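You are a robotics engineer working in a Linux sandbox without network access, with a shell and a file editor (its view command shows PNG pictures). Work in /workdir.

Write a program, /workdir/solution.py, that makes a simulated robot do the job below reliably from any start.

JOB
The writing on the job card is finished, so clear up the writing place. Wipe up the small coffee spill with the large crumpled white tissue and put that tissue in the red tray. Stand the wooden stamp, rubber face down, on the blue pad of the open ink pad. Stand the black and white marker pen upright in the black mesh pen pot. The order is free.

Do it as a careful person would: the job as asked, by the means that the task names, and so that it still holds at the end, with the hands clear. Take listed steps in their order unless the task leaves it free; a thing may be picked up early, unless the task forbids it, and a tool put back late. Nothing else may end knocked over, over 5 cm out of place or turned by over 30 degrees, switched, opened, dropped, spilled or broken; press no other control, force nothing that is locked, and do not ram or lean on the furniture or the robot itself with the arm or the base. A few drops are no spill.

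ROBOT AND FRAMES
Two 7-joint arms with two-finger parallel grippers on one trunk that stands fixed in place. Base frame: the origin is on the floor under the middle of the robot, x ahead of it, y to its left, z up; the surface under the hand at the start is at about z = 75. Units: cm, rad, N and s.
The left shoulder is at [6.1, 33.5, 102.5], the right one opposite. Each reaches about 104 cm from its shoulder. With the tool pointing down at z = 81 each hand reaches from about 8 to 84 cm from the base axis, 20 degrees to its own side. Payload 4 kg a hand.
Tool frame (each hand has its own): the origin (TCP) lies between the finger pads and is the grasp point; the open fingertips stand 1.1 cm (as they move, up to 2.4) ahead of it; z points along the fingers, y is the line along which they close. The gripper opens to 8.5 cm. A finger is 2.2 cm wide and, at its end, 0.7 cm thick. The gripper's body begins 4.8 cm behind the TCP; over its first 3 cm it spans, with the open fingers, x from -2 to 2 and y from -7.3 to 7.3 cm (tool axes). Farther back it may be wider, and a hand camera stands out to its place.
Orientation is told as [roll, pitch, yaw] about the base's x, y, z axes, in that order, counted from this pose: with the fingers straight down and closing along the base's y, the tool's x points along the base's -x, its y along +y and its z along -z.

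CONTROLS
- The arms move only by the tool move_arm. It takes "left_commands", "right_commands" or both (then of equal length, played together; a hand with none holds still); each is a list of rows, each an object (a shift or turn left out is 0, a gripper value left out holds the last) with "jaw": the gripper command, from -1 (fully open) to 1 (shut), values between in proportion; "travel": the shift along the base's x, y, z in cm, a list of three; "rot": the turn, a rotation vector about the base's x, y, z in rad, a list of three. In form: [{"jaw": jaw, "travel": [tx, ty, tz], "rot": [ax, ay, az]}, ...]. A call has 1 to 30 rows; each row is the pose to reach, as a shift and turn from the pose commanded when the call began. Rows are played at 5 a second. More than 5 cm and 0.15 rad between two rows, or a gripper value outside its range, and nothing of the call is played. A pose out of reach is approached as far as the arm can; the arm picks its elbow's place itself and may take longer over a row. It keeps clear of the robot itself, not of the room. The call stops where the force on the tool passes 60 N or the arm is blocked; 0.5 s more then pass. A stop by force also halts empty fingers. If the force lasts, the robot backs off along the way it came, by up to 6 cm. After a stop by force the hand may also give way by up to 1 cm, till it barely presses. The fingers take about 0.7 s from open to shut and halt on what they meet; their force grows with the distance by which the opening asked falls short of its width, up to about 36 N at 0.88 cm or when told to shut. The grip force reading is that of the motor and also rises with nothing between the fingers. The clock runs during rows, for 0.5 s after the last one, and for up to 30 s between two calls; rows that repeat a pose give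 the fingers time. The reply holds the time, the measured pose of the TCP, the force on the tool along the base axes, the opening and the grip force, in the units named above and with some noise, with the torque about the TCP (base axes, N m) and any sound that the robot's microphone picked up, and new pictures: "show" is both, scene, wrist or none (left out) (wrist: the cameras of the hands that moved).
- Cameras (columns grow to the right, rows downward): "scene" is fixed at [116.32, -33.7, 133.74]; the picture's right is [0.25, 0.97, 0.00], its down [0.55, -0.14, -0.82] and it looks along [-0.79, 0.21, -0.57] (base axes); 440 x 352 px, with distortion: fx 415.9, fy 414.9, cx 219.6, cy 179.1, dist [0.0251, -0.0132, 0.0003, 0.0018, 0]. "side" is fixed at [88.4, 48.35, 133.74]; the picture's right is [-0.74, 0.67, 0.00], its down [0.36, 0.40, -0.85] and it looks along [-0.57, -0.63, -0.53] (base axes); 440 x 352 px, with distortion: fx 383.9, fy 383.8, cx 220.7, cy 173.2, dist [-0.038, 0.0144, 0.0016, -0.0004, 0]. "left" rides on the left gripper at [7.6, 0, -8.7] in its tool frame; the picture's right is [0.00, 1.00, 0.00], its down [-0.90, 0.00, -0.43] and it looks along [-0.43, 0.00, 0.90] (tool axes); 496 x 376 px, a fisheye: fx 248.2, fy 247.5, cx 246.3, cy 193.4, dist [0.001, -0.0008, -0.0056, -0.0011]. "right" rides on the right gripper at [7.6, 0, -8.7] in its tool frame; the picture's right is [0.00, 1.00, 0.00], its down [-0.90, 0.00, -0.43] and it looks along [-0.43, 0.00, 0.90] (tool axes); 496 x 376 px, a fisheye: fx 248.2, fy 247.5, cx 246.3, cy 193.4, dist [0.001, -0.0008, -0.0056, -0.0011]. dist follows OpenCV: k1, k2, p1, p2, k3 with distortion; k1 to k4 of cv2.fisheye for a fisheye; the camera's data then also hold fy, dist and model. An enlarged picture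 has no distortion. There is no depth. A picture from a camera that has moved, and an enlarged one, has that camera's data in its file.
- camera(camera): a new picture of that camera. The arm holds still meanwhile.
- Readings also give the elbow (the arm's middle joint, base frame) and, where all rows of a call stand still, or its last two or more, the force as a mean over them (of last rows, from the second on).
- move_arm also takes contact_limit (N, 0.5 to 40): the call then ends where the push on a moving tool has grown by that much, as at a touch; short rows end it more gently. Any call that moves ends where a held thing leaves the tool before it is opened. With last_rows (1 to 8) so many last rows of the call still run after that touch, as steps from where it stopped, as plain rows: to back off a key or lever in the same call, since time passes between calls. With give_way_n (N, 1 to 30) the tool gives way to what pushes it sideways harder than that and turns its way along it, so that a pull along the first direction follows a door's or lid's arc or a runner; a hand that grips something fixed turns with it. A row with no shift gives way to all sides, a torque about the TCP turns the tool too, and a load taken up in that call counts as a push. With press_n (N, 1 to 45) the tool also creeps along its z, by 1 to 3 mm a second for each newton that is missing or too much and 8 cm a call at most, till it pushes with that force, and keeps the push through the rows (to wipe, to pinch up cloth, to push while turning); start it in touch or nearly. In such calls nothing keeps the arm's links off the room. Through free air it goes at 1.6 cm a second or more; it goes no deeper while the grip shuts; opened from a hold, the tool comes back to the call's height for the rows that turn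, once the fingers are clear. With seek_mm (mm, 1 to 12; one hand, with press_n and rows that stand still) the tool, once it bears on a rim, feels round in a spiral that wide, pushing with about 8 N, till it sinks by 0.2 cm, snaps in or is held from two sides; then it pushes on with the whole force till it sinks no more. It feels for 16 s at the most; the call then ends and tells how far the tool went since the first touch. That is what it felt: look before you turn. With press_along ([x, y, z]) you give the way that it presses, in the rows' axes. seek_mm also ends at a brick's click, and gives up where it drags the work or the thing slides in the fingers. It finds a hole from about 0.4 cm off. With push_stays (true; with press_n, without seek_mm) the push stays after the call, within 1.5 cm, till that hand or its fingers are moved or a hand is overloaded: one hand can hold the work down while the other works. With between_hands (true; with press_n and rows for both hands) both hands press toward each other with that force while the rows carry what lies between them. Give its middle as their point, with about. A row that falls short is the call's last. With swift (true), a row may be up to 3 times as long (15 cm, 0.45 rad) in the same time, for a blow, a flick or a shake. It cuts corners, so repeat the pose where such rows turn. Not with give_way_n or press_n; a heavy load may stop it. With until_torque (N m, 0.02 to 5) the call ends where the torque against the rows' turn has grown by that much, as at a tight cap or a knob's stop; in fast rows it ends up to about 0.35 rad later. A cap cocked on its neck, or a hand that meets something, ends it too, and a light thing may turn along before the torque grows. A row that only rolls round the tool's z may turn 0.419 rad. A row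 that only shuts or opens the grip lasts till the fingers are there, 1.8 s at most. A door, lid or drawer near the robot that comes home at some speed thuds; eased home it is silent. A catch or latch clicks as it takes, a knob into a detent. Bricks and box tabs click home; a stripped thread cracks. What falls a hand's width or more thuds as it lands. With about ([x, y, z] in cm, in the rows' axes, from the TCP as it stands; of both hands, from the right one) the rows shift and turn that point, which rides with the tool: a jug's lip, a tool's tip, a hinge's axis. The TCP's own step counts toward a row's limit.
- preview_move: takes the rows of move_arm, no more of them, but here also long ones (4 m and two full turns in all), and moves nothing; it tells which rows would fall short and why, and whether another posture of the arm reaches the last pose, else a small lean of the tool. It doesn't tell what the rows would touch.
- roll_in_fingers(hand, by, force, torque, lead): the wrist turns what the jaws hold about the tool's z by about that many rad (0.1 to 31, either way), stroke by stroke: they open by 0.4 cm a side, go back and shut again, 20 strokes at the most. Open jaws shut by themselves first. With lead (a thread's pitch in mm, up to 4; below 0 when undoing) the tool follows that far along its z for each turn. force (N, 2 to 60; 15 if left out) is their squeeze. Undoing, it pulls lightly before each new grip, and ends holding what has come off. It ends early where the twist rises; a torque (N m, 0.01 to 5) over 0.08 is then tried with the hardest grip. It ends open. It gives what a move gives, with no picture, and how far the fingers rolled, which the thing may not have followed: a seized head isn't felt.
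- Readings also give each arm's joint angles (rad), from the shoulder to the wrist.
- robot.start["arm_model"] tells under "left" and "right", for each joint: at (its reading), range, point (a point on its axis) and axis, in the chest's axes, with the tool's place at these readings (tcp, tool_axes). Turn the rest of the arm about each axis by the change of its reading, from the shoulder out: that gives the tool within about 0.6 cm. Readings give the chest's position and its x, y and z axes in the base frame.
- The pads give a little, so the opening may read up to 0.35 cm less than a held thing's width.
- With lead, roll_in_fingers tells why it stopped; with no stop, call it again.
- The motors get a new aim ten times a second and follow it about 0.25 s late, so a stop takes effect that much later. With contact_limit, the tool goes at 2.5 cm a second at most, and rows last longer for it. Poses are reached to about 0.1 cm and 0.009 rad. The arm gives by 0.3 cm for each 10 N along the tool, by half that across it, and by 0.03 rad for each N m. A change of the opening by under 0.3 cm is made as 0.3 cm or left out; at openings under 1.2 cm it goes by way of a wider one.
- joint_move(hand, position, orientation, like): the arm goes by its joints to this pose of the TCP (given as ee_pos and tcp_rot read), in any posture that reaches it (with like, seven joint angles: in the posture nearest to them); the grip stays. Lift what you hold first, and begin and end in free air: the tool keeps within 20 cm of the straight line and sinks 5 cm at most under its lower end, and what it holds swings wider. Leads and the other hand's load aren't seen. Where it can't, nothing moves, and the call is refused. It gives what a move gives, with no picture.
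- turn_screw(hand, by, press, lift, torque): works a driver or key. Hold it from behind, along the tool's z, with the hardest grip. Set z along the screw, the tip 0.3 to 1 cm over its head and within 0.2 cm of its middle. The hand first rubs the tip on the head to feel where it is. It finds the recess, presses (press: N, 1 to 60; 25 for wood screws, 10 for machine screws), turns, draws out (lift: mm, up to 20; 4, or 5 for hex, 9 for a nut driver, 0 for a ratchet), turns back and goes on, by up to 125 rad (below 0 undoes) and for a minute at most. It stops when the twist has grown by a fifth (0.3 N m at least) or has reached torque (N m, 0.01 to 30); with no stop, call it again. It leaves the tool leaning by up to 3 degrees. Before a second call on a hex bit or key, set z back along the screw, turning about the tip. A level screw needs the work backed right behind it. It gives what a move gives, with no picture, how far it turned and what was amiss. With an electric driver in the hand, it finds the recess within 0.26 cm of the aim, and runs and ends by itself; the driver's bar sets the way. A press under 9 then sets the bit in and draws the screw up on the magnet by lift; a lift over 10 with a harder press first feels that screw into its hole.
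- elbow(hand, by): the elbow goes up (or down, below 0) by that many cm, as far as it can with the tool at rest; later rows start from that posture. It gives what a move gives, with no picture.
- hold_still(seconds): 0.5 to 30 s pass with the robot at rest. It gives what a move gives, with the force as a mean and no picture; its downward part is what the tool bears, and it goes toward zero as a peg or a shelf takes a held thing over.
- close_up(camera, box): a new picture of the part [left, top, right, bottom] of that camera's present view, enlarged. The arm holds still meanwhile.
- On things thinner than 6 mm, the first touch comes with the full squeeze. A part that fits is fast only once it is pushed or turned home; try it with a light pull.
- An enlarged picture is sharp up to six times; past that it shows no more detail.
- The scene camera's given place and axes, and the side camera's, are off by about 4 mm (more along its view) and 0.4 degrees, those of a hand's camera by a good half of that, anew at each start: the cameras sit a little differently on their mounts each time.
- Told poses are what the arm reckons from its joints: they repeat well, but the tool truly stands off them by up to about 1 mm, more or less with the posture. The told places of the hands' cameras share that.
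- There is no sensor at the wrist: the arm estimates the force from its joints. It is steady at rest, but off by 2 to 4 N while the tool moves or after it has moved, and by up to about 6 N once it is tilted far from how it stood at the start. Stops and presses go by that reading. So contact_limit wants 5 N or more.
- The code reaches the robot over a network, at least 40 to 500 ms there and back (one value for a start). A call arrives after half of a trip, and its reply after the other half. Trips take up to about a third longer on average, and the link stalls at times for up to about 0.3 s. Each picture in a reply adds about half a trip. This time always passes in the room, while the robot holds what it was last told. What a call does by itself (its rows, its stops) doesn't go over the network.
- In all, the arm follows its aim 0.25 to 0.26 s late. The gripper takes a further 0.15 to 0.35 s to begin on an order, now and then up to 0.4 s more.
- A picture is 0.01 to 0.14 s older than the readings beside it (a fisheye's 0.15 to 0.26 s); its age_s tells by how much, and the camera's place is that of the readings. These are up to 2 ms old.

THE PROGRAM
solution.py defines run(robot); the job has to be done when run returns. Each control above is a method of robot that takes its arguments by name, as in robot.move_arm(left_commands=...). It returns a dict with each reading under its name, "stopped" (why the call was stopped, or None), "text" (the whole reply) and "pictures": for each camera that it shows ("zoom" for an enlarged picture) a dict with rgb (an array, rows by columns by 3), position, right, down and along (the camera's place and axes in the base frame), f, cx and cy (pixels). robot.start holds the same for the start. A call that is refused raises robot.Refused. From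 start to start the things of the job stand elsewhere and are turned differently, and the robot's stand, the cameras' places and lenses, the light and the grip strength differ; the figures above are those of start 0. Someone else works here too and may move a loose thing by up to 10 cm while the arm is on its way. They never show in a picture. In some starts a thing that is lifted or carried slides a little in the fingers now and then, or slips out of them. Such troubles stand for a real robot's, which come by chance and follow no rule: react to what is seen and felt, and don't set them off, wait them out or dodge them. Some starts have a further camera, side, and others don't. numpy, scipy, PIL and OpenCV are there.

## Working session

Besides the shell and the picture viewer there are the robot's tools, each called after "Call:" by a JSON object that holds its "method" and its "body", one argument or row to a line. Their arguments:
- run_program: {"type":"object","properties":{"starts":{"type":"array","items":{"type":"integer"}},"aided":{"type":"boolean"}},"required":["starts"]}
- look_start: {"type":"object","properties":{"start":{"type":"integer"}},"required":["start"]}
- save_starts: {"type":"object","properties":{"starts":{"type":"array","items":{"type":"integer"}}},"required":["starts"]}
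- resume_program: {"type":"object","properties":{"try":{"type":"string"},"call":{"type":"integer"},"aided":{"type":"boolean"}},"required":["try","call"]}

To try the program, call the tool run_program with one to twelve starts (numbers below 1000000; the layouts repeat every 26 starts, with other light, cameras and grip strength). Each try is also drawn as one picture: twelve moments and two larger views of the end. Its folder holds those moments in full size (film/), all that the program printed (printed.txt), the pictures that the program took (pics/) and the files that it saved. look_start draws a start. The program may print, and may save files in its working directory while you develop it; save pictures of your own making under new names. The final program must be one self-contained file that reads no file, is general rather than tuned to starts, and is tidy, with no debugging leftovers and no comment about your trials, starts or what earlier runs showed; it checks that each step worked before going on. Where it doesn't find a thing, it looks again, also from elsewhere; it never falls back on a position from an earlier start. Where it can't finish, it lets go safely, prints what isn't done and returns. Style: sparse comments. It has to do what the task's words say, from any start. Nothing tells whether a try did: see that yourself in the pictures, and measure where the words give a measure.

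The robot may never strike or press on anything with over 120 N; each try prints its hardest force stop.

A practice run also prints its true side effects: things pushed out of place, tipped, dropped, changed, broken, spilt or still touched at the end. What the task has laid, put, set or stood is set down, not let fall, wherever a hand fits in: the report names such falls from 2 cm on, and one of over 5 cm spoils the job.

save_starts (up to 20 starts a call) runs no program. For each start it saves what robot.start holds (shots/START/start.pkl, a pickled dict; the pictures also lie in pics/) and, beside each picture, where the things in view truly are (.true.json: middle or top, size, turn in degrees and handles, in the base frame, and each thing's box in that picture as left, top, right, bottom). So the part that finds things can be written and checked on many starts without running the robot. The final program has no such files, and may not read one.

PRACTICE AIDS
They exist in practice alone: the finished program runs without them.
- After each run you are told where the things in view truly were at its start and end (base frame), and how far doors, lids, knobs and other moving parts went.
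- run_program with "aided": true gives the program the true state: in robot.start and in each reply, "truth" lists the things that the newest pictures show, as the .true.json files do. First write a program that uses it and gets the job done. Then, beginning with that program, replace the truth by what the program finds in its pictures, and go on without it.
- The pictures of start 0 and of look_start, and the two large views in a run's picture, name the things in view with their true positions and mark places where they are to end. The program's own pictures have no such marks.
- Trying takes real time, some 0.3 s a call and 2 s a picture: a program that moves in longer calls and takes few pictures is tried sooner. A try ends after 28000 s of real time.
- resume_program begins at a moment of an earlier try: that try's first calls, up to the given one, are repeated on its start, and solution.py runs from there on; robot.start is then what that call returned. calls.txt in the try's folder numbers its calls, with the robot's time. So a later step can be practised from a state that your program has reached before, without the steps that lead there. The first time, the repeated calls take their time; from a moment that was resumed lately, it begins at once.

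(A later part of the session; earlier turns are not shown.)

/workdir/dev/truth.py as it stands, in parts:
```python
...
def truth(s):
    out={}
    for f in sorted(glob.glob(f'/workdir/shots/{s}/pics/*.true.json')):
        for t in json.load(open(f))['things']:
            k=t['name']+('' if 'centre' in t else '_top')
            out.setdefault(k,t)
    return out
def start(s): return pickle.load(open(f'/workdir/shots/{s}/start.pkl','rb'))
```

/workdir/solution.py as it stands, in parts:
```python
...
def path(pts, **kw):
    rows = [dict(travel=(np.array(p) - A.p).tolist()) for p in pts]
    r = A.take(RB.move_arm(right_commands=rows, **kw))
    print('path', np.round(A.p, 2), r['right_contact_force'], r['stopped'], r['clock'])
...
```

```bash
cd /workdir; cat dev/p2.py; cat dev/truth.py dev/base.py dev/head.py dev/sheet.py dev/t1.py dev/t2.py
```

```text
def held_stamp(view, knob, attitude):
    """Refines the pose of the stamp in the fingers; returns knob, attitude and the fit."""
    tool = axes(view.pose)
    outline = Outline(view, knob - 3 * attitude[:, 2], ignore=view.maps["dark"] > 0.5)

    def placed(p):
        swing = Rotation.from_rotvec(p[3] * tool[:, 1]).as_matrix()
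        return knob + tool @ p[:3], swing @ attitude @ turn(p[4])

    def fit(p):
        return outline.overlap(*placed(p)) - 0.01 * (p[0] ** 2 + 10 * p[1] ** 2 + p[2] ** 2) - 0.05 * p[3] ** 2
    firsts = [np.array([0, 0, slide, swing, 0.0]) for slide in (0, 0.8) for swing in np.radians(np.arange(-60, 61, 10))]
    p, score = max((climb(fit, first, (0.3, 0.15, 0.4, 0.1, 0.15)) for first in sorted(firsts, key=fit)[-2:]), key=lambda r: r[1])
    return (*placed(p), score)


def held_marker(view, grip, free, cap_out):
    """The marker's angle from the tool's z toward its x and its free end (tool frame), from where its
    colours change. `grip` is the gripped point and `free` the length that was left ahead of it."""
    tool = axes(view.pose)
    eye = (view.camera["position"] - view.pose[:3]) @ tool
    bearings = np.radians(np.arange(-62, 18, 0.1))
    rays = eye * [1, 0, 1] + 14 * np.stack([np.sin(bearings), 0 * bearings, np.cos(bearings)], -1)
    strip = rays[:, None] + np.linspace(-0.45, 0.45, 7)[:, None] * [0, 1, 0]
    profile = np.log(np.median(view.sample(view.rgb, view.pose[:3] + strip @ tool.T)[0], 1))
    total = np.r_[np.zeros((1, 3)), np.cumsum(profile, 0)]
    angle, ahead, aside = (a.ravel() for a in np.meshgrid(np.radians(np.arange(-30, 66, 1.0)),
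                                                          free + np.arange(-2.5, 2.6, 0.1), np.arange(-0.6, 0.7, 0.15)))
    along, normal = np.stack([np.sin(angle), np.cos(angle)], -1), np.stack([np.cos(angle), -np.sin(angle)], -1)
    end = grip[[0, 2]] + ahead[:, None] * along + aside[:, None] * normal

    def index(back):
        ray = end - back * along + 0.85 * normal - eye[[0, 2]]
        return np.clip((np.arctan2(ray[:, 0], ray[:, 1]) - bearings[0]) / (bearings[1] - bearings[0]), 14, len(bearings) - 15).astype(int)

    def mean(a, b):
        a, b = np.minimum(a, b), np.maximum(a, b) + 1
        return (total[b] - total[a]) / (b - a)[:, None]

    def rise(i):
        return (mean(i + 1, i + 4) - mean(i - 4, i - 1) + mean(i + 1, i + 12) - mean(i - 12, i - 1)) / 2
    outer, inner = (MARKER_CAP, MARKER_PLUG) if cap_out else (MARKER_PLUG, MARKER_CAP)
    tip, first, second = index(0), index(outer), index(MARKER_LENGTH - inner)
    score = (np.clip(-rise(first)[:, 1], -1, 1.2) + 0.7 * np.clip(rise(second)[:, 1], -1, 1.2)
             + 0.7 * np.clip(rise(tip).max(1), -1, 1.0) + 0.5 * np.clip((mean(first, second) - mean(tip, first))[:, 1], -1, 1.2)
             - 0.6 * aside ** 2 - 0.03 * (ahead - free) ** 2)
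    best = score.argmax()
    return float(angle[best]), np.array([end[best, 0], 0, end[best, 1]]), float(score[best])


def stain_left(view, centre):
    """Area, middle and seen share of what is darker and browner than the table round `centre`."""
    grid = Grid.around(centre, 7, 0.1)
    rgb, seen = view.sample(view.rgb, grid.points(TABLE))
    blur = lambda image, sigma: cv2.GaussianBlur(image.astype(np.float32), (0, 0), sigma / grid.step)
    distance = np.hypot(grid.x - centre[0], grid.y - centre[1])
    others = np.maximum.reduce([view.sample(view.maps[name], grid.points(TABLE))[0] for name in ("red", "blue", "pale")])
    seen &= cv2.dilate((others > 0.5).astype(np.uint8), grid.disc(0.5)) == 0
    brown = blur(np.log(rgb[..., 1] / rgb[..., 2]), 0.15)
    if not seen.any():
        return 0.0, centre, 0.0
    brown -= np.median(brown[seen])
    stain = seen & (distance < 4.5) & (brown > 0.05)
    middle = np.average(grid.points(TABLE)[stain], 0, brown[stain]) if stain.any() else centre
    return float(stain.sum() * grid.step ** 2), middle, float(seen[distance < 3].mean())


# ---------------------------------------------------------------- room for the hand

class Room:
    """Obstacles: whatever no camera has seen through to the bare table counts as taken."""

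    def __init__(self):
        self.grid = Grid((8, 96, -88, 52), 1.0)
        self.levels = np.arange(TABLE + 0.5, TABLE + 40)
        self.cells = np.stack([self.grid.points(z) for z in self.levels], 2)
        self.solid = self.cells[..., 2] < TABLE + 28
        self.distance = None

    def carve(self, view):
        bare = cv2.erode((view.maps["table"] > 0.5).astype(np.uint8) & view.clear, np.ones((5, 5), np.uint8), borderValue=0)
        u, v = np.round(view.project(self.cells[self.solid])).T
        u, v = np.clip(u, 0, bare.shape[1] - 1).astype(int), np.clip(v, 0, bare.shape[0] - 1).astype(int)
        self.solid[self.solid] = bare[v, u] == 0
        self.solid = np.logical_and.accumulate(self.solid, 2)
        self.distance = None

    def near_edge(self):
        return int(np.argmax((~self.solid[..., 0]).sum(1) > 25))

    def gaps(self, points):
        if self.distance is None:
            solid = self.solid.copy()
            solid[:self.near_edge() + 2] = False
            self.distance = ndimage.distance_transform_edt(~solid)
        return ndimage.map_coordinates(self.distance, (points - self.cells[0, 0, 0]).T, order=1, mode="nearest")

    def free_spot(self, near, taken, radius):
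        """The nearest place with bare table all round it."""
        bare = ~self.solid[..., 0]
        for point in taken:
            bare &= np.hypot(self.grid.x - point[0], self.grid.y - point[1]) > 7
        room = ndimage.distance_transform_edt(np.pad(bare, 1))[1:-1, 1:-1]
        cost = np.hypot(self.grid.x - near[0], self.grid.y - near[1]) + 20 * np.maximum(0, radius - room)
        return self.grid.points(TABLE)[np.unravel_index(cost.argmin(), cost.shape)]


def hand_spheres(width, fingers):
    """The hand as spheres (x, y, z, radius) in the tool frame."""
    spheres = [(0, 0, -7, 3.3), (0, 0, -11, 4.4), (0, 0, -16, 4.8), (0, 0, -22, 4.8), (0, 0, -30, 5.5),
               (8.2, 0, -10, 2.7), (-5, 0, -10.5, 3.0)]
    for side in (-1, 1):
        spheres += [(6, 2 * side, -16, 3.3), (0, side * (width / 4 + 3.2), -6.3, 2.2)]
        if fingers:
            spheres += [(0, side * (width / 2 + 1.3), -3, 1.8), (0, side * (width / 2 + 0.4), finger_reach(width) - 1.1, 1.2)]
    return np.array(spheres, float)


# ---------------------------------------------------------------- the arm

class Setback(Exception):
    """A step went wrong; the task it belongs to can be begun again."""


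def between(start, poses, stride, swing):
    path = []
    for pose in poses:
        change = pose - start
        count = max(1, int(np.ceil(max(np.linalg.norm(change[:3]) / stride, np.hypot(*change[3:]) / swing))))
        path += [start + change * (k + 1) / count for k in range(count)]
        start = pose
    return path


class Arm:
    def __init__(self, robot, side):
        self.robot, self.side = robot, side
        self.pose = np.zeros(5)
        self.reply = robot.start
        self.pose = self.aim = self._measured()
        chest = np.array(robot.start["chest position"])
        model = robot.start["arm_model"][side]
        joints = np.array(model["point"])
        self.shoulder = chest + joints[1]
        self.span = np.linalg.norm(joints[3] - joints[1]) + np.linalg.norm(joints[5] - joints[3])
        self.hand_length = np.linalg.norm(model["tcp"] - joints[5])

    def _measured(self):
        _, pitch, yaw = self.reply[self.side + "_tcp_rot"]
        return np.r_[self.reply[self.side + "_ee_pos"], self.pose[3] + wrap(yaw - self.pose[3]), pitch]

    @property
    def width(self):
        return self.reply[self.side + "_gripper_width"]

    @property
    def force(self):
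        return np.array(self.reply[self.side + "_contact_force"])

    def stretch(self, pose):
        """How much of the arm's length the pose takes."""
        return np.linalg.norm(pose[:3] - self.hand_length * axes(pose)[:, 2] - self.shoulder) / self.span

    def _rows(self, path, width=None):
        if np.linalg.norm(self.aim[:3] - self.pose[:3]) < 0.4 and np.abs(self.aim[3:] - self.pose[3:]).max() < 0.02:
            place, tool = self.aim[:3], axes(self.aim)
        else:
            place, tool = self.pose[:3], Rotation.from_euler("xyz", self.reply[self.side + "_tcp_rot"]).as_matrix() @ DOWN
        rows, last = [], np.zeros(3)
        for pose in path:
            vector = Rotation.from_matrix(axes(pose) @ tool.T).as_rotvec()
            other = vector * (1 - 2 * np.pi / max(np.linalg.norm(vector), 1e-6))
            last = min(vector, other, key=lambda v: np.linalg.norm(v - last))
            rows.append({"travel": (pose[:3] - place).tolist(), "rot": last.tolist()})
            if width is not None:
                rows[-1]["jaw"] = float(np.clip(1 - width / 4.25, -1, 1))
        return {self.side + "_commands": rows}

    def can_reach(self, poses):
        try:
            reply = self.robot.preview_move(**self._rows(between(self.pose, poses, 30, 0.7)))
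        except self.robot.Refused:
            return False
        return "fall short" not in reply["text"]

    def play(self, path, width=None, **options):
        """Plays poses as rows; returns why the arm stopped early, if it did."""
        for first in range(0, len(path), 30):
            rows = path[first:first + 30]
            last = first + 30 >= len(path)
            extra = {key: value for key, value in options.items() if last or key != "show"}
            try:
                self.reply = self.robot.move_arm(**self._rows(rows, width), **extra)
            except self.robot.Refused as refusal:
                raise Setback(f"a move was refused: {refusal}") from None
            self.pose = rows[-1]
            self.pose = self._measured()
            self.aim = self.pose if self.reply["stopped"] else rows[-1]
            if self.reply["stopped"]:
                return self.reply["stopped"]
        return None

    def move(self, *poses, stride=4.0, width=None, look=False):
        """A move through free air; with look, returns the hand camera's view at its end."""
        path = between(self.pose, poses, stride, 0.033 * max(stride, 3))
        stopped = self.play(path + path[-1:] * look, width, **({"show": "wrist"} if look else {}))
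        if stopped:
            raise Setback(stopped)
        error = self.pose - poses[-1]
        if np.linalg.norm(error[:3]) > 1.5 or np.abs(error[3:]).max() > 0.12:
            raise Setback("the arm fell short of its aim")
        return self._view(self.reply) if look else None

    def feel(self, goal, stride=0.5, limit=6):
        """Moves toward the goal till something is touched; returns the distance left."""
        for _ in range(3):
            resting = self.force
            stopped = self.play(between(self.pose, [goal], stride, 0.1), contact_limit=limit)
            left = float(np.linalg.norm(self.pose[:3] - goal[:3]))
            if stopped and "force" not in stopped:
                raise Setback(stopped)
            if not stopped or left < 0.3:
                break
            before = self.pose
            stopped = self.play(between(self.pose, [self.pose + (goal - self.pose) * min(1, 0.5 / left)], 0.17, 0.1), contact_limit=limit)
            if stopped or np.linalg.norm(self.force - resting) > limit:
                break
        return float(np.linalg.norm(self.pose[:3] - goal[:3]))

    def grip(self, width):
        self.play([self.aim] * 5, width)
        if self.reply[self.side + "_gripper_force"] < 5 and abs(self.width - width) > 0.5:
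            self.play([self.aim] * 3, width)
        return self.width

    def look(self):
        self.reply = {**self.reply, **self.robot.camera(camera=self.side)}
        return self._view(self.reply)

    def _view(self, reply):
        return View(reply["pictures"][self.side], self.pose, self.width)
import json,glob,pickle
def truth(s):
    out={}
    for f in sorted(glob.glob(f'/workdir/shots/{s}/pics/*.true.json')):
        for t in json.load(open(f))['things']:
            k=t['name']+('' if 'centre' in t else '_top')
            out.setdefault(k,t)
    return out
def start(s): return pickle.load(open(f'/workdir/shots/{s}/start.pkl','rb'))
import numpy as np, cv2, pickle
from scipy.spatial.transform import Rotation as Rot
DOWN = np.diag([-1.0, 1.0, -1.0])
def yawed(yaw): return Rot.from_euler('z', yaw).as_matrix() @ DOWN
class Arm:
    def __init__(s, robot, side):
        s.robot, s.side = robot, side
        s.take(robot.start)
    def take(s, r):
        s.r = r
        s.p = np.array(r[s.side + '_ee_pos'], float)
        s.R = Rot.from_euler('xyz', r[s.side + '_tcp_rot']).as_matrix() @ DOWN
        return r
    def go(s, p=None, R=None, jaw=None, step=4.0, hold=0, **kw):
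        p = s.p if p is None else np.asarray(p, float)
        R = s.R if R is None else R
        d = p - s.p; w = Rot.from_matrix(R @ s.R.T).as_rotvec()
        n = max(1, int(np.ceil(max(np.linalg.norm(d) / step, np.linalg.norm(w) / 0.14))))
        rows = [dict(travel=(d * k / n).tolist(), rot=(w * k / n).tolist()) for k in range(1, n + 1)]
        rows += [dict(rows[-1]) for _ in range(hold)]
        if jaw is not None:
            for r in rows: r['jaw'] = jaw
        r = s.take(s.robot.move_arm(**{s.side + '_commands': rows}, **kw))
        print(s.side, np.round(s.p, 2), r[s.side + '_tcp_rot'], 'F', r[s.side + '_contact_force'], 'w', r[s.side + '_gripper_width'], r[s.side + '_gripper_force'], 'q', r[s.side + '_joint angles'], r['stopped'])
        return r
def project(c, P):
    P = np.asarray(P, float) - c['position']
    x, y, z = P @ c['right'], P @ c['down'], P @ c['along']
    if c.get('model') == 'fisheye':
        r = np.hypot(x, y) + 1e-9; t = np.arctan2(r, z); k = c['dist']
        td = t * (1 + k[0] * t**2 + k[1] * t**4 + k[2] * t**6 + k[3] * t**8)
        x, y = x * td / r, y * td / r
    else:
        x, y = x / z, y / z
    return np.stack([c['cx'] + c['f'] * x, c['cy'] + c.get('fy', c['f']) * y], -1)
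import numpy as np, cv2, pickle
from scipy.spatial.transform import Rotation as Rot
DOWN = np.diag([-1.0, 1.0, -1.0])
def yawed(yaw): return Rot.from_euler('z', yaw).as_matrix() @ DOWN
class Arm:
    def __init__(s, robot, side):
        s.robot, s.side = robot, side
        s.take(robot.start)
    def take(s, r):
        s.r = r
        s.p = np.array(r[s.side + '_ee_pos'], float)
        s.R = Rot.from_euler('xyz', r[s.side + '_tcp_rot']).as_matrix() @ DOWN
        return r
    def go(s, p=None, R=None, jaw=None, step=4.0, hold=0, **kw):
        p = s.p if p is None else np.asarray(p, float)
        R = s.R if R is None else R
        d = p - s.p; w = Rot.from_matrix(R @ s.R.T).as_rotvec()
        n = max(1, int(np.ceil(max(np.linalg.norm(d) / step, np.linalg.norm(w) / 0.14))))
        rows = [dict(travel=(d * k / n).tolist(), rot=(w * k / n).tolist()) for k in range(1, n + 1)]
        rows += [dict(rows[-1]) for _ in range(hold)]
        if jaw is not None:
            for r in rows: r['jaw'] = jaw
        r = s.take(s.robot.move_arm(**{s.side + '_commands': rows}, **kw))
        print(s.side, np.round(s.p, 2), r[s.side + '_tcp_rot'], 'F', r[s.side + '_contact_force'], 'w', r[s.side + '_gripper_width'], r[s.side + '_gripper_force'], 'q', r[s.side + '_joint angles'], r['stopped'])
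        return r
def project(c, P):
    P = np.asarray(P, float) - c['position']
    x, y, z = P @ c['right'], P @ c['down'], P @ c['along']
    if c.get('model') == 'fisheye':
        r = np.hypot(x, y) + 1e-9; t = np.arctan2(r, z); k = c['dist']
        td = t * (1 + k[0] * t**2 + k[1] * t**4 + k[2] * t**6 + k[3] * t**8)
        x, y = x * td / r, y * td / r
    else:
        x, y = x / z, y / z
    return np.stack([c['cx'] + c['f'] * x, c['cy'] + c.get('fy', c['f']) * y], -1)
def J(w): return float(np.clip(1 - 2 * w / 8.5, -1, 1))
def tilted(yaw, a):
    return Rot.from_euler('z', yaw).as_matrix() @ Rot.from_euler('y', a).as_matrix() @ DOWN
def setup(robot):
    global L, A, T, pics, RB
    RB = robot
    L, A = Arm(robot, 'left'), Arm(robot, 'right')
    T = {}
    for t in robot.start['truth']: T.setdefault(t['name'] + ('' if 'centre' in t else '_top'), t)
    pics = []
def tr(r, name):
    for t in r['truth']:
        if t['name'] == name and 'centre' in t: print('   ', {k: v for k, v in t.items() if k not in ('name', 'own_corners', 'box')})
def snap(tag, name='large crumpled tissue'):
    r = RB.camera(camera='right'); pics.append((tag, r['pictures']['right'])); tr(r, name)
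def zoom(tag, c, h=40, cam='scene'):
    p = RB.start['pictures'].setdefault(cam, None) or RB.camera(camera=cam)['pictures'][cam]; RB.start['pictures'][cam] = p; u, v = project(p, c); u = np.clip(u, h, 440 - h); v = np.clip(v, h, 352 - h)
    pics.append((tag, RB.close_up(camera=cam, box=[int(u - h), int(v - h), int(u + h), int(v + h)])['pictures']['zoom']))
def path(pts, **kw):
    rows = [dict(travel=(np.array(p) - A.p).tolist()) for p in pts]
    r = A.take(RB.move_arm(right_commands=rows, **kw))
    print('path', np.round(A.p, 2), r['right_contact_force'], r['stopped'], r['clock'])
def done(): pickle.dump(pics, open('explore.pkl', 'wb'))
import pickle,cv2,numpy as np,sys
def sheet(items,out='/workdir/dev/v.png',cols=5,w=390,h=300):
    ims=[]
    for tag,im in items:
        s=min(w/im.shape[1],h/im.shape[0]); r=cv2.resize(im,None,fx=s,fy=s,interpolation=cv2.INTER_AREA)
        c=np.zeros((h,w,3),np.uint8); c[:r.shape[0],:r.shape[1]]=r
        cv2.putText(c,str(tag),(5,16),0,0.5,(0,255,255),1); ims.append(c)
    while len(ims)%cols: ims.append(np.zeros((h,w,3),np.uint8))
    cv2.imwrite(out,np.vstack([np.hstack(ims[i:i+cols]) for i in range(0,len(ims),cols)]))
if __name__=='__main__':
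    P=pickle.load(open(sys.argv[1],'rb'))
    sheet([(t,np.ascontiguousarray(p['rgb'][:,:,::-1])) for t,p in P])
import sys,time
from truth import *
from p1 import *
KEY={'pad':'ink pad_top','tray':'red reject tray','pot':'pen pot','marker':'marker pen','tissue':'large crumpled tissue','stamp':'rubber stamp','card':'job card','spill':None}
PER={'pad':180,'tray':180,'pot':0,'marker':360,'tissue':0,'stamp':180,'card':180,'spill':0}
def view(S,side):
    return View(S['pictures'][side],np.r_[S[side+'_ee_pos'],0,0],S[side+'_gripper_width'])
if __name__=='__main__':
  for kind in sys.argv[1:]:
    out=[];t0=time.time()
    for s in range(40):
        S=start(s);T=truth(s); V=[view(S,'left'),view(S,'right')]
        r=globals()['find_'+kind](V)
        t=T.get(KEY[kind]); c=np.array(t.get('centre',t.get('top'))) if t else np.array(T['marker pen']['centre'])+[16,-20,0]
        if r is None: out.append(f'{s}:None'); continue
        e=r.at-c; a=wrap(np.degrees(r.yaw)-t['yaw'],PER[kind]) if PER[kind] and t else 0
        out.append(f'{s}:{e[0]:.1f},{e[1]:.1f},{a:.0f}({r.score:.2f}{r.lying})')
    print(kind,f'{(time.time()-t0)/40:.2f}s',' '.join(out))
import glob,json,pickle
exec(open('p1.py').read()+open('p2.py').read())
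def load(f):
    c=json.load(open(f[:-4]+'.json')); c={k:(np.array(v) if isinstance(v,list) else v) for k,v in c.items()}
    c['rgb']=cv2.imread(f)[:,:,::-1].copy(); return c
def pose_of(c):
    right=c['right']; z=0.9027*c['along']-0.4303*c['down']; x=np.cross(right,z)
    R=np.array([x,right,z]).T; p=c['position']-R@np.array([7.58,0,-8.73])
    e=Rotation.from_matrix(R@DOWN.T).as_euler('xyz'); return np.r_[p,e[2],e[1]]
if __name__=='__main__':
    import time
    a=np.radians(45)
    for f in sorted(glob.glob('../runs/006_start0/pics/*right.png'))[-4:]+sorted(glob.glob('../runs/008_start0/pics/*right.png'))[:3]:
        c=load(f); v=View(c,pose_of(c),1.7)
        grip=np.array([-1.8*np.sin(a)+0.92*np.sin(a),0,1.8*np.cos(a)+0.92*np.cos(a)])
        t=time.time();ang,tip,sc=held_marker(v,grip,10.9,True)
        print(f[-30:],np.round(v.pose,2),np.degrees(ang),np.round(tip,2),np.round(v.pose[:3]+axes(v.pose)@tip,2),round(sc,2),round(time.time()-t,2), find_pot([v],[49,-41]))
    for f in sorted(glob.glob('../runs/006_start0/pics/*right.png'))[2:5]:
        c=load(f); v=View(c,pose_of(c),3.2)
        t=time.time();k,A,sc=held_stamp(v,v.pose[:3]-0.15*UP,turn(v.pose[3]+np.pi/2))
        v.hide(v.maps['wood']>0.5)
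        print(f[-14:],np.round(v.pose,2),np.round(k,2),np.round(Rotation.from_matrix(A).as_euler('xyz',degrees=True),1),round(sc,2),round(time.time()-t,2),find_pad([v],[50,-18]))
    for f in sorted(glob.glob('../runs/004_start0/pics/*right.png'))[-4:]+sorted(glob.glob('../runs/005_start0/pics/*right.png'))[-1:]:
        c=load(f); v=View(c,pose_of(c),0.2); print(f[-14:],np.round(v.pose,2),stain_left(v,np.array([68,-10,75.])))
    # hand model overlay
    P=[f for f in sorted(glob.glob('../runs/008_start0/pics/*zoom.png'))][2:4]
    ims=[]
    pose=np.array([47.52,-39.03,88.84,-0.787,-0.787])
    for f in P:
        c=load(f); v=View(c); im=c['rgb'][:,:,::-1].copy()
        for s in hand_spheres(1.7,True):
            q=pose[:3]+axes(pose)@s[:3]; u=v.project(q); r=c['f']*s[3]/((q-c['position'])@c['along'])
            cv2.circle(im,tuple(int(x) for x in u),int(r),(0,255,255),1)
        ims.append(cv2.resize(im,(496,496)))
    for f,w in ((sorted(glob.glob('../runs/006_start0/pics/*right.png'))[1],7.0),(sorted(glob.glob('../runs/004_start0/pics/*right.png'))[-2],0.16)):
        c=load(f); v=View(c,pose_of(c),w); im=c['rgb'][:,:,::-1].copy(); im[v.clear==0,2]+=70
        ims.append(cv2.copyMakeBorder(im,0,120,0,0,0))
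    cv2.imwrite('v.png',np.hstack(ims))
```

```bash
cd /workdir; cat solution.py | sed -n 55,100p; ls runs runs/008_start0 runs/008_start0/pics; cat runs/008_start0/calls.txt | head -50; python3 - <<'E'
import sys; sys.path.insert(0,'dev')
from truth import *
S=start(0); print(S.keys()); print(S['arm_model']['right']); print({k:v for k,v in S['pictures']['right'].items() if k!='rgb'}); print(S['text'])
for k,v in truth(0).items(): print(k,{a:b for a,b in v.items() if a not in('box','own_corners')})
E
```

```text
    rows = [dict(travel=(np.array(p) - A.p).tolist()) for p in pts]
    r = A.take(RB.move_arm(right_commands=rows, **kw))
    print('path', np.round(A.p, 2), r['right_contact_force'], r['stopped'], r['clock'])
def done(): pickle.dump(pics, open('explore.pkl', 'wb'))
def run(robot):
    setup(robot)
    a = np.radians(45); c = np.array([50, 11, 75.9]); u = np.array([0, 1, 0.])
    R = tilted(-np.pi / 2, a)
    g = c - u * (6.75 - 2.6 + 0.92) + [0, 0, 1.8]
    p = np.array([49.4, -41, 75.4]); h = -np.pi / 4
    R2 = tilted(h, a - np.pi / 2)
    tip = R.T @ (c + 6.75 * u - g)
    snap('over', 'marker pen'); zoom('over', p + [0, 0, 14], 100); zoom('over', p + [0, 0, 14], 70, 'side')
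    A.go(p + [-0.7, 0.7, 1.5] - R2 @ tip, step=2); zoom('in', p + [0, 0, 10], 80); zoom('in', p + [0, 0, 14], 70, 'side')
    A.go(p + [-0.7, 0.7, -1] - R2 @ tip, step=0.3, contact_limit=5); snap('down', 'marker pen')
    A.go(jaw=J(4), hold=4); snap('open', 'marker pen')
    A.go(A.p - 7 * R2[:, 2], step=2); snap('back', 'marker pen')
    A.go(A.p + [0, 0, 8], yawed(h)); snap('end', 'marker pen'); zoom('end', p + [0, 0, 8], 60)
    done()
runs:
003_start0
004_start0
005_start0
006_start0
007_start0
008_start0

runs/008_start0:
calls.txt
explore.pkl
film
film.png
pics
printed.txt
solution.py

runs/008_start0/pics:
037_right.json
037_right.png
038_right.json
038_right.png
039_scene.json
039_scene.png
040_zoom.json
040_zoom.png
041_side.json
041_side.png
042_zoom.json
042_zoom.png
044_zoom.json
044_zoom.png
045_zoom.json
045_zoom.png
048_right.json
048_right.png
051_right.json
051_right.png
053_right.json
053_right.png
056_right.json
056_right.png
057_zoom.json
057_zoom.png
1 3.3 s move_arm
2 3.6 s close_up
3 4.1 s close_up
4 8.2 s move_arm
5 11.0 s move_arm
6 11.3 s camera
7 14.1 s move_arm
8 14.4 s close_up
9 16.0 s move_arm
10 16.3 s camera
11 19.1 s move_arm
12 19.4 s camera
13 22.2 s move_arm
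14 22.6 s camera
15 25.1 s move_arm
16 27.9 s move_arm
17 28.2 s camera
18 28.6 s preview_move
19 32.2 s move_arm
20 32.6 s camera
21 35.5 s move_arm
22 35.8 s camera
23 38.3 s move_arm
24 38.6 s close_up
25 41.7 s move_arm
26 42.1 s camera
27 45.6 s move_arm
28 45.9 s camera
29 46.4 s camera
30 46.9 s camera
31 47.4 s close_up
32 47.9 s camera
33 48.3 s close_up
34 51.2 s move_arm
35 51.5 s close_up
36 52.0 s close_up
37 54.4 s move_arm
38 54.7 s camera
39 57.1 s move_arm
40 57.4 s camera
41 59.2 s move_arm
42 59.5 s camera
43 62.3 s move_arm
44 62.6 s camera
45 63.1 s close_up
dict_keys(['stopped', 'text', 'clock', 'left_ee_pos', 'left_tcp_rot', 'left_contact_force', 'left_ft_torque', 'left_gripper_width', 'left_gripper_force', 'left_joint angles', 'left_elbow', 'right_ee_pos', 'right_tcp_rot', 'right_contact_force', 'right_ft_torque', 'right_gripper_width', 'right_gripper_force', 'right_joint angles', 'right_elbow', 'chest position', 'chest axes', 'pictures', 'arm_model'])
{'at': [-0.70476, 0.65415, -1.44845, 1.56853, 0.65048, 1.49732, 2.37435], 'range': [[-3.05433, 3.05433], [-2.19911, 2.19911], [-3.05433, 3.05433], [0.03491, 2.53073], [-3.05433, 3.05433], [-2.04204, 2.04204], [-3.05433, 3.05433]], 'point': [[6.0, -33.0, -12.84], [5.65, -33.41, 0.0], [14.99, -42.19, 16.7], [24.41, -50.1, 33.78], [39.04, -35.28, 32.65], [46.63, -27.93, 31.88], [46.63, -27.91, 15.13]], 'axis': [[0.0, 0.0, 1.0], [0.6478, 0.7618, 0.0], [-0.4635, 0.3942, -0.7936], [-0.5209, 0.6033, 0.6039], [-0.7178, -0.6924, 0.0725], [-0.6943, 0.7197, 0.0], [-0.0006, -0.0006, 1.0]], 'slides': [False, False, False, False, False, False, False], 'tcp': [46.64, -27.9, 0.93], 'tool_axes': [[-1.0, -0.0001, -0.0006], [-0.0001, 1.0, 0.0006], [0.0006, 0.0006, -1.0]]}
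{'position': array([ 39.09, -27.88, 112.16]), 'right': array([-3.e-04,  1.e+00,  9.e-04]), 'down': array([ 9.027e-01, -1.000e-04,  4.303e-01]), 'along': array([ 0.4303,  0.001 , -0.9027]), 'f': 248.2, 'cx': 246.3, 'cy': 193.4, 'fy': 247.5, 'dist': array([ 0.001 , -0.0008, -0.0056, -0.0011]), 'model': 'fisheye', 'age_s': 0.234}
clock: 0.0
left_ee_pos: [53.04, 11.9, 102.02]
left_tcp_rot: [0.0, 0.0, 0.0]
left_contact_force: [0.0, 0.0, 0.0]
left_ft_torque: [0.0, 0.0, 0.0]
left_gripper_width: 8.51
left_gripper_force: 0.1
left_joint angles: [0.14, 0.567, -0.506, 1.237, 0.269, 1.401, 2.519]
left_elbow: [28.19, 30.5, 138.09]
right_ee_pos: [46.65, -27.86, 103.41]
right_tcp_rot: [0.0, 0.0, 0.0]
right_contact_force: [0.0, 0.0, 0.0]
right_ft_torque: [0.0, 0.0, 0.0]
right_gripper_width: 8.51
right_gripper_force: 0.0
right_joint angles: [-0.705, 0.654, -1.449, 1.569, 0.651, 1.497, 2.374]
right_elbow: [24.4, -50.09, 136.31]
chest position: [-0.01, -0.01, 102.49]
chest axes: [[1.0, 0.0004, 0.0], [-0.0004, 1.0, 0.0], [0.0, 0.0, 1.0]]
large crumpled tissue {'name': 'large crumpled tissue', 'centre': [60.1, 3.2, 76.3], 'corners': [[54.9, 2.8, 75.0], [65.1, 0.7, 76.5], [65.8, 3.3, 76.3], [55.4, 5.4, 75.0]], 'top_z': 77.8, 'lies_open': 0.29}
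reject tray_top {'name': 'reject tray', 'top': [64.0, -39.2, 75.4], 'size': [9.6, 7.1], 'yaw': 0.0}
rubber stamp {'name': 'rubber stamp', 'centre': [37.5, 11.5, 78.9], 'size': [6.0, 3.2, 7.8], 'yaw': 76.0, 'tilt': 0, 'foot_top_z': [75.0, 82.8]}
ink pad_top {'name': 'ink pad', 'top': [50.3, -18.5, 76.4], 'size': [9.6, 5.8], 'yaw': 100.0}
marker pen {'name': 'marker pen', 'centre': [50.0, 11.0, 75.9], 'size': [13.5, 2.0, 1.8], 'yaw': 90.0, 'tilt': 0, 'foot_top_z': [75.0, 76.8]}
pen pot_top {'name': 'pen pot', 'top': [49.4, -41.0, 75.4], 'size': [5.5, 5.5], 'yaw': 133.0}
job card {'name': 'job card', 'centre': [50.0, 11.0, 75.0], 'size': [12.7, 9.0, 0.0], 'yaw': -94.0, 'tilt': 0, 'foot_top_z': [75.0, 75.0]}
pen pot {'name': 'pen pot', 'centre': [49.4, -41.0, 79.9], 'size': [8.0, 8.0, 9.8], 'yaw': 133.0, 'tilt': 0, 'foot_top_z': [75.0, 84.8]}
flask cup {'name': 'flask cup', 'centre': [79.0, 25.0, 98.2], 'size': [7.4, 7.2, 6.6], 'yaw': 90.0, 'tilt': 0, 'foot_top_z': [94.9, 101.5]}
ink pad {'name': 'ink pad', 'centre': [46.7, -19.1, 75.8], 'size': [11.0, 14.4, 1.6], 'yaw': 100.0, 'tilt': 0, 'foot_top_z': [75.0, 76.6]}
mug {'name': 'mug', 'centre': [74.0, 11.0, 79.7], 'size': [11.6, 7.8, 9.5], 'yaw': -130.0, 'tilt': 0, 'foot_top_z': [75.0, 84.5], 'handles': [[70.6, 6.9, 80.5]]}
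vacuum flask {'name': 'vacuum flask', 'centre': [79.0, 25.0, 87.6], 'size': [7.6, 7.6, 25.3], 'yaw': 90.0, 'tilt': 0, 'foot_top_z': [75.0, 100.3]}
red reject tray {'name': 'red reject tray', 'centre': [64.0, -39.2, 76.4], 'size': [11.0, 8.5, 2.8], 'yaw': 0.0, 'tilt': 0, 'foot_top_z': [75.0, 77.8]}
packing carton right flap {'name': 'packing carton right flap', 'centre': [67.3, -56.3, 86.3], 'handles': [[67.3, -56.0, 90.8]], 'moves': 'turns', 'axis': [-1.0, -0.05, 0.0], 'pivot': [67.3, -56.8, 81.2], 'now': 5.0, 'shut_open': [-90.0, 60.0]}
white tub lid {'name': 'white tub lid', 'centre': [80.0, -35.0, 82.9], 'size': [11.5, 11.5, 0.9], 'yaw': 90.0, 'tilt': 0, 'foot_top_z': [82.4, 83.3]}
white parts tub {'name': 'white parts tub', 'centre': [80.0, -35.0, 79.0], 'size': [10.8, 10.5, 8.0], 'yaw': 90.0, 'tilt': 0, 'foot_top_z': [75.0, 83.0]}
```

View /workdir/start0/pics/000_scene.png

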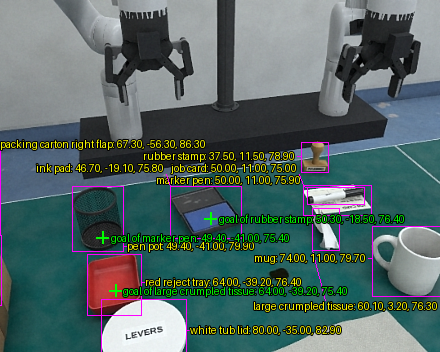

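View /workdir/dev/v.png

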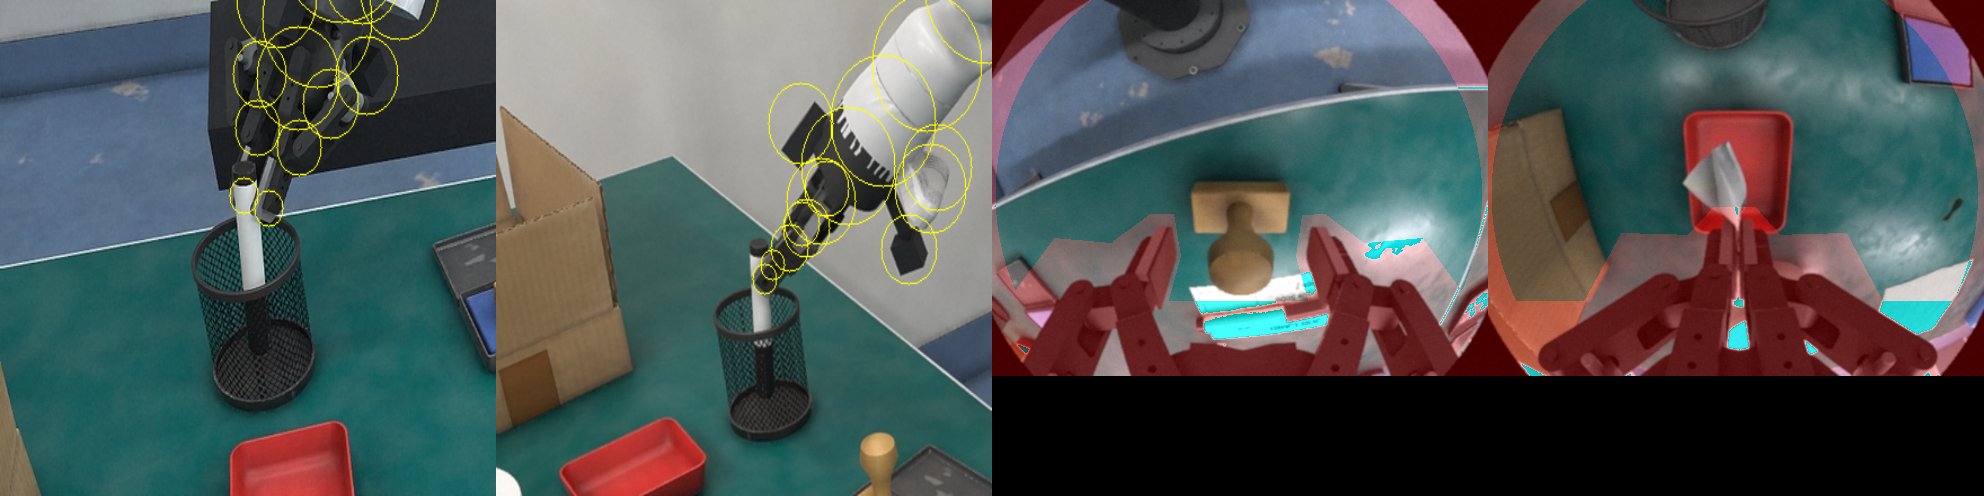

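```bash
cd /workdir/dev; df -h /workdir | tail -1; python3 - <<'E'
from truth import *
import numpy as np
sh=np.array([6,-33.4])
for s in range(26):
    T=truth(s);S=start(s)
    def f(k):
        t=T.get(k)
        if not t: return '      -      '
        c=np.array(t.get('centre',t.get('top')))[:2]; d=c-sh
        return f"({c[0]:.0f},{c[1]:.0f} y{t.get('yaw',0):.0f} r{np.linalg.norm(d):.0f} a{np.degrees(np.arctan2(d[1],d[0])):.0f})"
    print(s,'M',f('marker pen')[:6],'S',f('rubber stamp'),'P',f('ink pad_top'),'O',f('pen pot'),'T',f('red reject tray'),np.round(S['left_ee_pos']).astype(int),np.round(S['right_ee_pos']).astype(int),np.round(S['chest position']).astype(int))
E
python3 t2.py | cut -c1-260
```

```text
/dev/vda        252G  1.6G   80G   2% /
0 M (50,11 S (38,12 y76 r55 a55) P (50,-18 y100 r47 a19) O (49,-41 y133 r44 a-10) T (64,-39 y0 r58 a-6) [ 53  12 102] [ 47 -28 103] [  0   0 102]
1 M (45,11 S (32,-12 y178 r33 a40) P (44,-22 y0 r40 a17) O (39,-38 y33 r33 a-8) T (63,-48 y-6 r58 a-14) [46  4 99] [ 50 -38 104] [  0   0 102]
2 M (40,11 S (32,1 y-62 r43 a52) P (30,-20 y-47 r28 a30) O (53,-22 y2 r48 a13) T (48,-42 y-4 r43 a-11) [ 54   7 104] [ 46 -39 109] [  0   0 102]
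3 M (50,11 S (38,-8 y-43 r41 a38) P (36,-25 y-88 r31 a16) O (43,-44 y-154 r39 a-17) T (60,-42 y77 r54 a-9) [46  5 99] [ 44 -45 108] [  0   0 102]
4 M (45,16 S (30,4 y-88 r45 a58) P (45,-14 y88 r43 a26) O (46,-27 y103 r40 a9) T (58,-28 y94 r53 a5) [ 45  11 107] [ 51 -36 103] [  0   0 102]
5 M (40,16 S (25,15 y27 r52 a69) P (38,-13 y75 r38 a33) O (54,-40 y-9 r48 a-7) T (53,-24 y-81 r48 a11) [ 45  11 110] [ 49 -24 100] [  0   0 102]
6 M (40,11 S (28,-7 y114 r34 a50) P (41,-14 y-36 r40 a28) O (28,-44 y-18 r24 a-27) T (54,-37 y31 r48 a-4) [ 54   9 101] [ 44 -45 108] [  0   0 102]
7 M (50,6  S (44,-11 y175 r44 a30) P (46,-20 y-90 r43 a18) O (65,-49 y-163 r61 a-15) T (64,-34 y-179 r58 a-1) [ 54   2 106] [ 49 -45 106] [  0   0 102]
8 M (45,16 S (33,21 y-146 r61 a64) P (37,0 y177 r46 a47) O (35,-34 y-152 r29 a-2) T (41,-19 y-146 r38 a22) [ 44  14 106] [ 42 -18 107] [  0   0 102]
9 M (50,11 S (63,12 y119 r73 a39) P (41,-12 y-17 r41 a32) O (50,-44 y-84 r46 a-14) T       -       [ 45   8 109] [ 40 -23 110] [  0   0 102]
10 M (45,11 S (32,-25 y126 r28 a17) P (41,-8 y-119 r43 a35) O (43,-52 y19 r42 a-27) T (55,-34 y-101 r49 a-1) [ 37   3 106] [ 44 -32 106] [  0   0 102]
11 M (45,11 S (32,-15 y94 r32 a35) P (48,-18 y86 r45 a20) O (38,-39 y130 r33 a-10) T (54,-48 y106 r51 a-17) [ 38   2 103] [ 53 -51 100] [  0   0 102]
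12 M (50,11 S (58,-8 y10 r58 a25) P (42,-15 y96 r41 a27) O (56,-42 y0 r51 a-10) T (67,-27 y21 r61 a6) [ 45  10 109] [ 53 -34 101] [  0   0 102]
13 M (50,16 S (40,9 y-88 r54 a51) P (50,-13 y67 r49 a25) O (64,-41 y173 r58 a-7) T (60,-30 y-6 r54 a4) [ 45  10 104] [ 41 -20 109] [  0   0 102]
14 M (45,11 S (50,-2 y-59 r54 a36) P (36,-24 y-46 r31 a17) O (52,-46 y53 r48 a-15) T (60,-29 y-35 r54 a5) [38  2 99] [ 53 -39 104] [  0   0 102]
15 M (45,11 S (30,-24 y-126 r26 a22) P (33,-8 y14 r37 a42) O (57,-50 y98 r53 a-18) T (61,-30 y-49 r56 a4) [ 54   6 110] [ 53 -53 102] [  0   0 102]
16 M (45,11 S (45,-1 y-143 r51 a40) P (36,-17 y-55 r34 a28) O (61,-42 y-146 r56 a-9) T (63,-21 y5 r59 a12) [ 52  14 101] [ 45 -30 104] [  0   0 102]
17 M (50,11 S (35,2 y65 r46 a50) P (44,-16 y39 r42 a25) O (58,-42 y7 r53 a-10) T (46,-30 y-43 r40 a4) [ 54   6 108] [ 51 -41  99] [  0   0 102]
18 M (45,6  S (35,0 y-85 r45 a49) P (38,-23 y43 r34 a18) O (40,-42 y90 r35 a-14) T (57,-28 y69 r51 a6) [ 45   8 108] [ 49 -46 108] [  0   0 102]
19 M (45,16 S (35,8 y50 r50 a55) P (32,-28 y2 r26 a12) O (44,-42 y-5 r39 a-13) T (58,-30 y-136 r52 a4) [ 45  12 110] [ 47 -27 103] [  0   0 102]
20 M (45,6  S (40,-5 y69 r44 a40) P (37,-16 y114 r36 a28) O (38,-52 y-76 r37 a-30) T (62,-32 y-84 r56 a1) [ 38   3 102] [ 46 -42 104] [  0   0 102]
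21 M (45,16 S (31,-8 y143 r35 a45) P (34,-29 y19 r28 a9) O (45,-46 y-75 r41 a-17) T (49,-4 y-6 r52 a35) [ 45   9 104] [ 45 -31 108] [  0   0 102]
22 M (45,6  S (34,-1 y100 r43 a49) P (35,-22 y13 r31 a21) O (45,-44 y123 r41 a-15) T (59,-44 y85 r54 a-12) [ 54   7 108] [ 53 -53 102] [  0   0 102]
23 M (45,11 S (36,8 y-166 r51 a54) P (36,-18 y93 r34 a27) O (43,-54 y-170 r42 a-29) T (58,-39 y-178 r52 a-6) [ 54   7 105] [ 47 -41 104] [  0   0 102]
24 M (40,6  S (24,-16 y-31 r25 a44) P (37,-14 y-111 r37 a32) O       -       T (52,-47 y49 r49 a-17) [ 54  -2 108] [ 48 -58 101] [  0   0 102]
25 M (45,11 S (37,14 y76 r57 a57) P (34,-19 y-1 r31 a28) O (59,-49 y-73 r55 a-16) T (48,-16 y-71 r46 a22) [ 53  10 102] [ 47 -35 101] [  0   0 102]
/006_start0/pics/025_right.png [50.07  5.97 89.72 -1.57  0.78] -3.0000000000000004 [-1.25  0.   11.1 ] [50.07 12.92 80.96] 1.28 0.04 None
/006_start0/pics/027_right.png [49.98  6.   77.78 -1.58  0.78] 44.0 [6.92 0.   9.52] [50.04 17.62 75.93] 1.82 0.04 None
/006_start0/pics/032_right.png [49.89  5.92 91.62 -1.58  0.78] 41.0 [6.62 0.   9.8 ] [49.95 17.53 89.36] 1.84 0.04 None
/006_start0/pics/035_right.png [ 48.22 -39.72  99.8   -0.78  -0.79] 37.0 [ 6.12  0.   10.37] [ 50.36 -41.86  88.15] 2.62 0.04 Thing(at=array([ 49.4, -40.8,  75.4]), yaw=np.float64(0.0), score=0.5429312586784363, size=(0.0, 0.0), lying='')
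/008_start0/pics/037_right.png [ 48.24 -39.73  99.78  -0.78  -0.79] 36.0 [ 6.03  0.   10.32] [ 50.4  -41.89  88.23] 2.61 0.04 Thing(at=array([ 49.4, -40.8,  75.4]), yaw=np.float64(0.0), score=0.5406110882759094, size=(0.0, 0.0), lying='')
/008_start0/pics/038_right.png [ 48.25 -39.69  99.76  -0.78  -0.79] 36.0 [ 6.03  0.   10.32] [ 50.4  -41.84  88.21] 2.62 0.04 Thing(at=array([ 49.55, -40.95,  75.4 ]), yaw=np.float64(0.0), score=0.5328953862190247, size=(0.0, 0.0), lying='')
/008_start0/pics/048_right.png [ 47.48 -39.03  87.34  -0.78  -0.79] 38.0 [ 6.15  0.   10.34] [ 49.6  -41.14  75.69] 2.64 0.04 Thing(at=array([ 49.6, -41. ,  75.4]), yaw=np.float64(0.0), score=0.3949944078922272, size=(0.0, 0.0), lying='')
/012_right.png [37.51 11.55 86.   -0.24  0.  ] [37.6  11.61 85.55] [-2.9  0.  76.1] 0.99 0.04 None
/014_right.png [ 50.3  -18.58  85.96   0.17   0.  ] [ 50.46 -18.44  85.41] [-2.900e+00  1.000e-01  1.011e+02] 0.99 0.05 Thing(at=array([ 49.8, -18.2,  76.4]), yaw=np.float64(1.7191493132144147), score=0.5288061499595642, size=(0.0, 0.0), lying='')
/017_right.png [ 50.32 -18.42  82.97   0.18  -0.  ] [ 50.04 -18.36  82.82] [ -6.4   0.  100. ] 1.0 0.04 None
/032_right.png [66.23 -9.01 83.95 -0.2  -0.  ] (0.7600000000000001, array([68.11104726, -7.74917166, 75.        ]), 0.11802346249555634)
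/035_right.png [72.36 -8.99 87.96 -0.2  -0.  ] (8.630000000000003, array([68.4662764 , -8.84893935, 75.        ]), 0.8926413082118735)
/038_right.png [ 64.08 -39.24  88.08  -0.     0.  ] (7.910000000000002, array([68.93158428, -8.66249531, 75.        ]), 1.0)
/044_right.png [ 64.   -39.23  90.05  -0.     0.  ] (7.100000000000001, array([68.83494323, -8.74885754, 75.        ]), 1.0)
/072_right.png [66.27 -8.97 84.95 -0.2  -0.  ] (0.19000000000000003, array([ 65.84502333, -11.01303753,  75.        ]), 0.1685033771773907)
```

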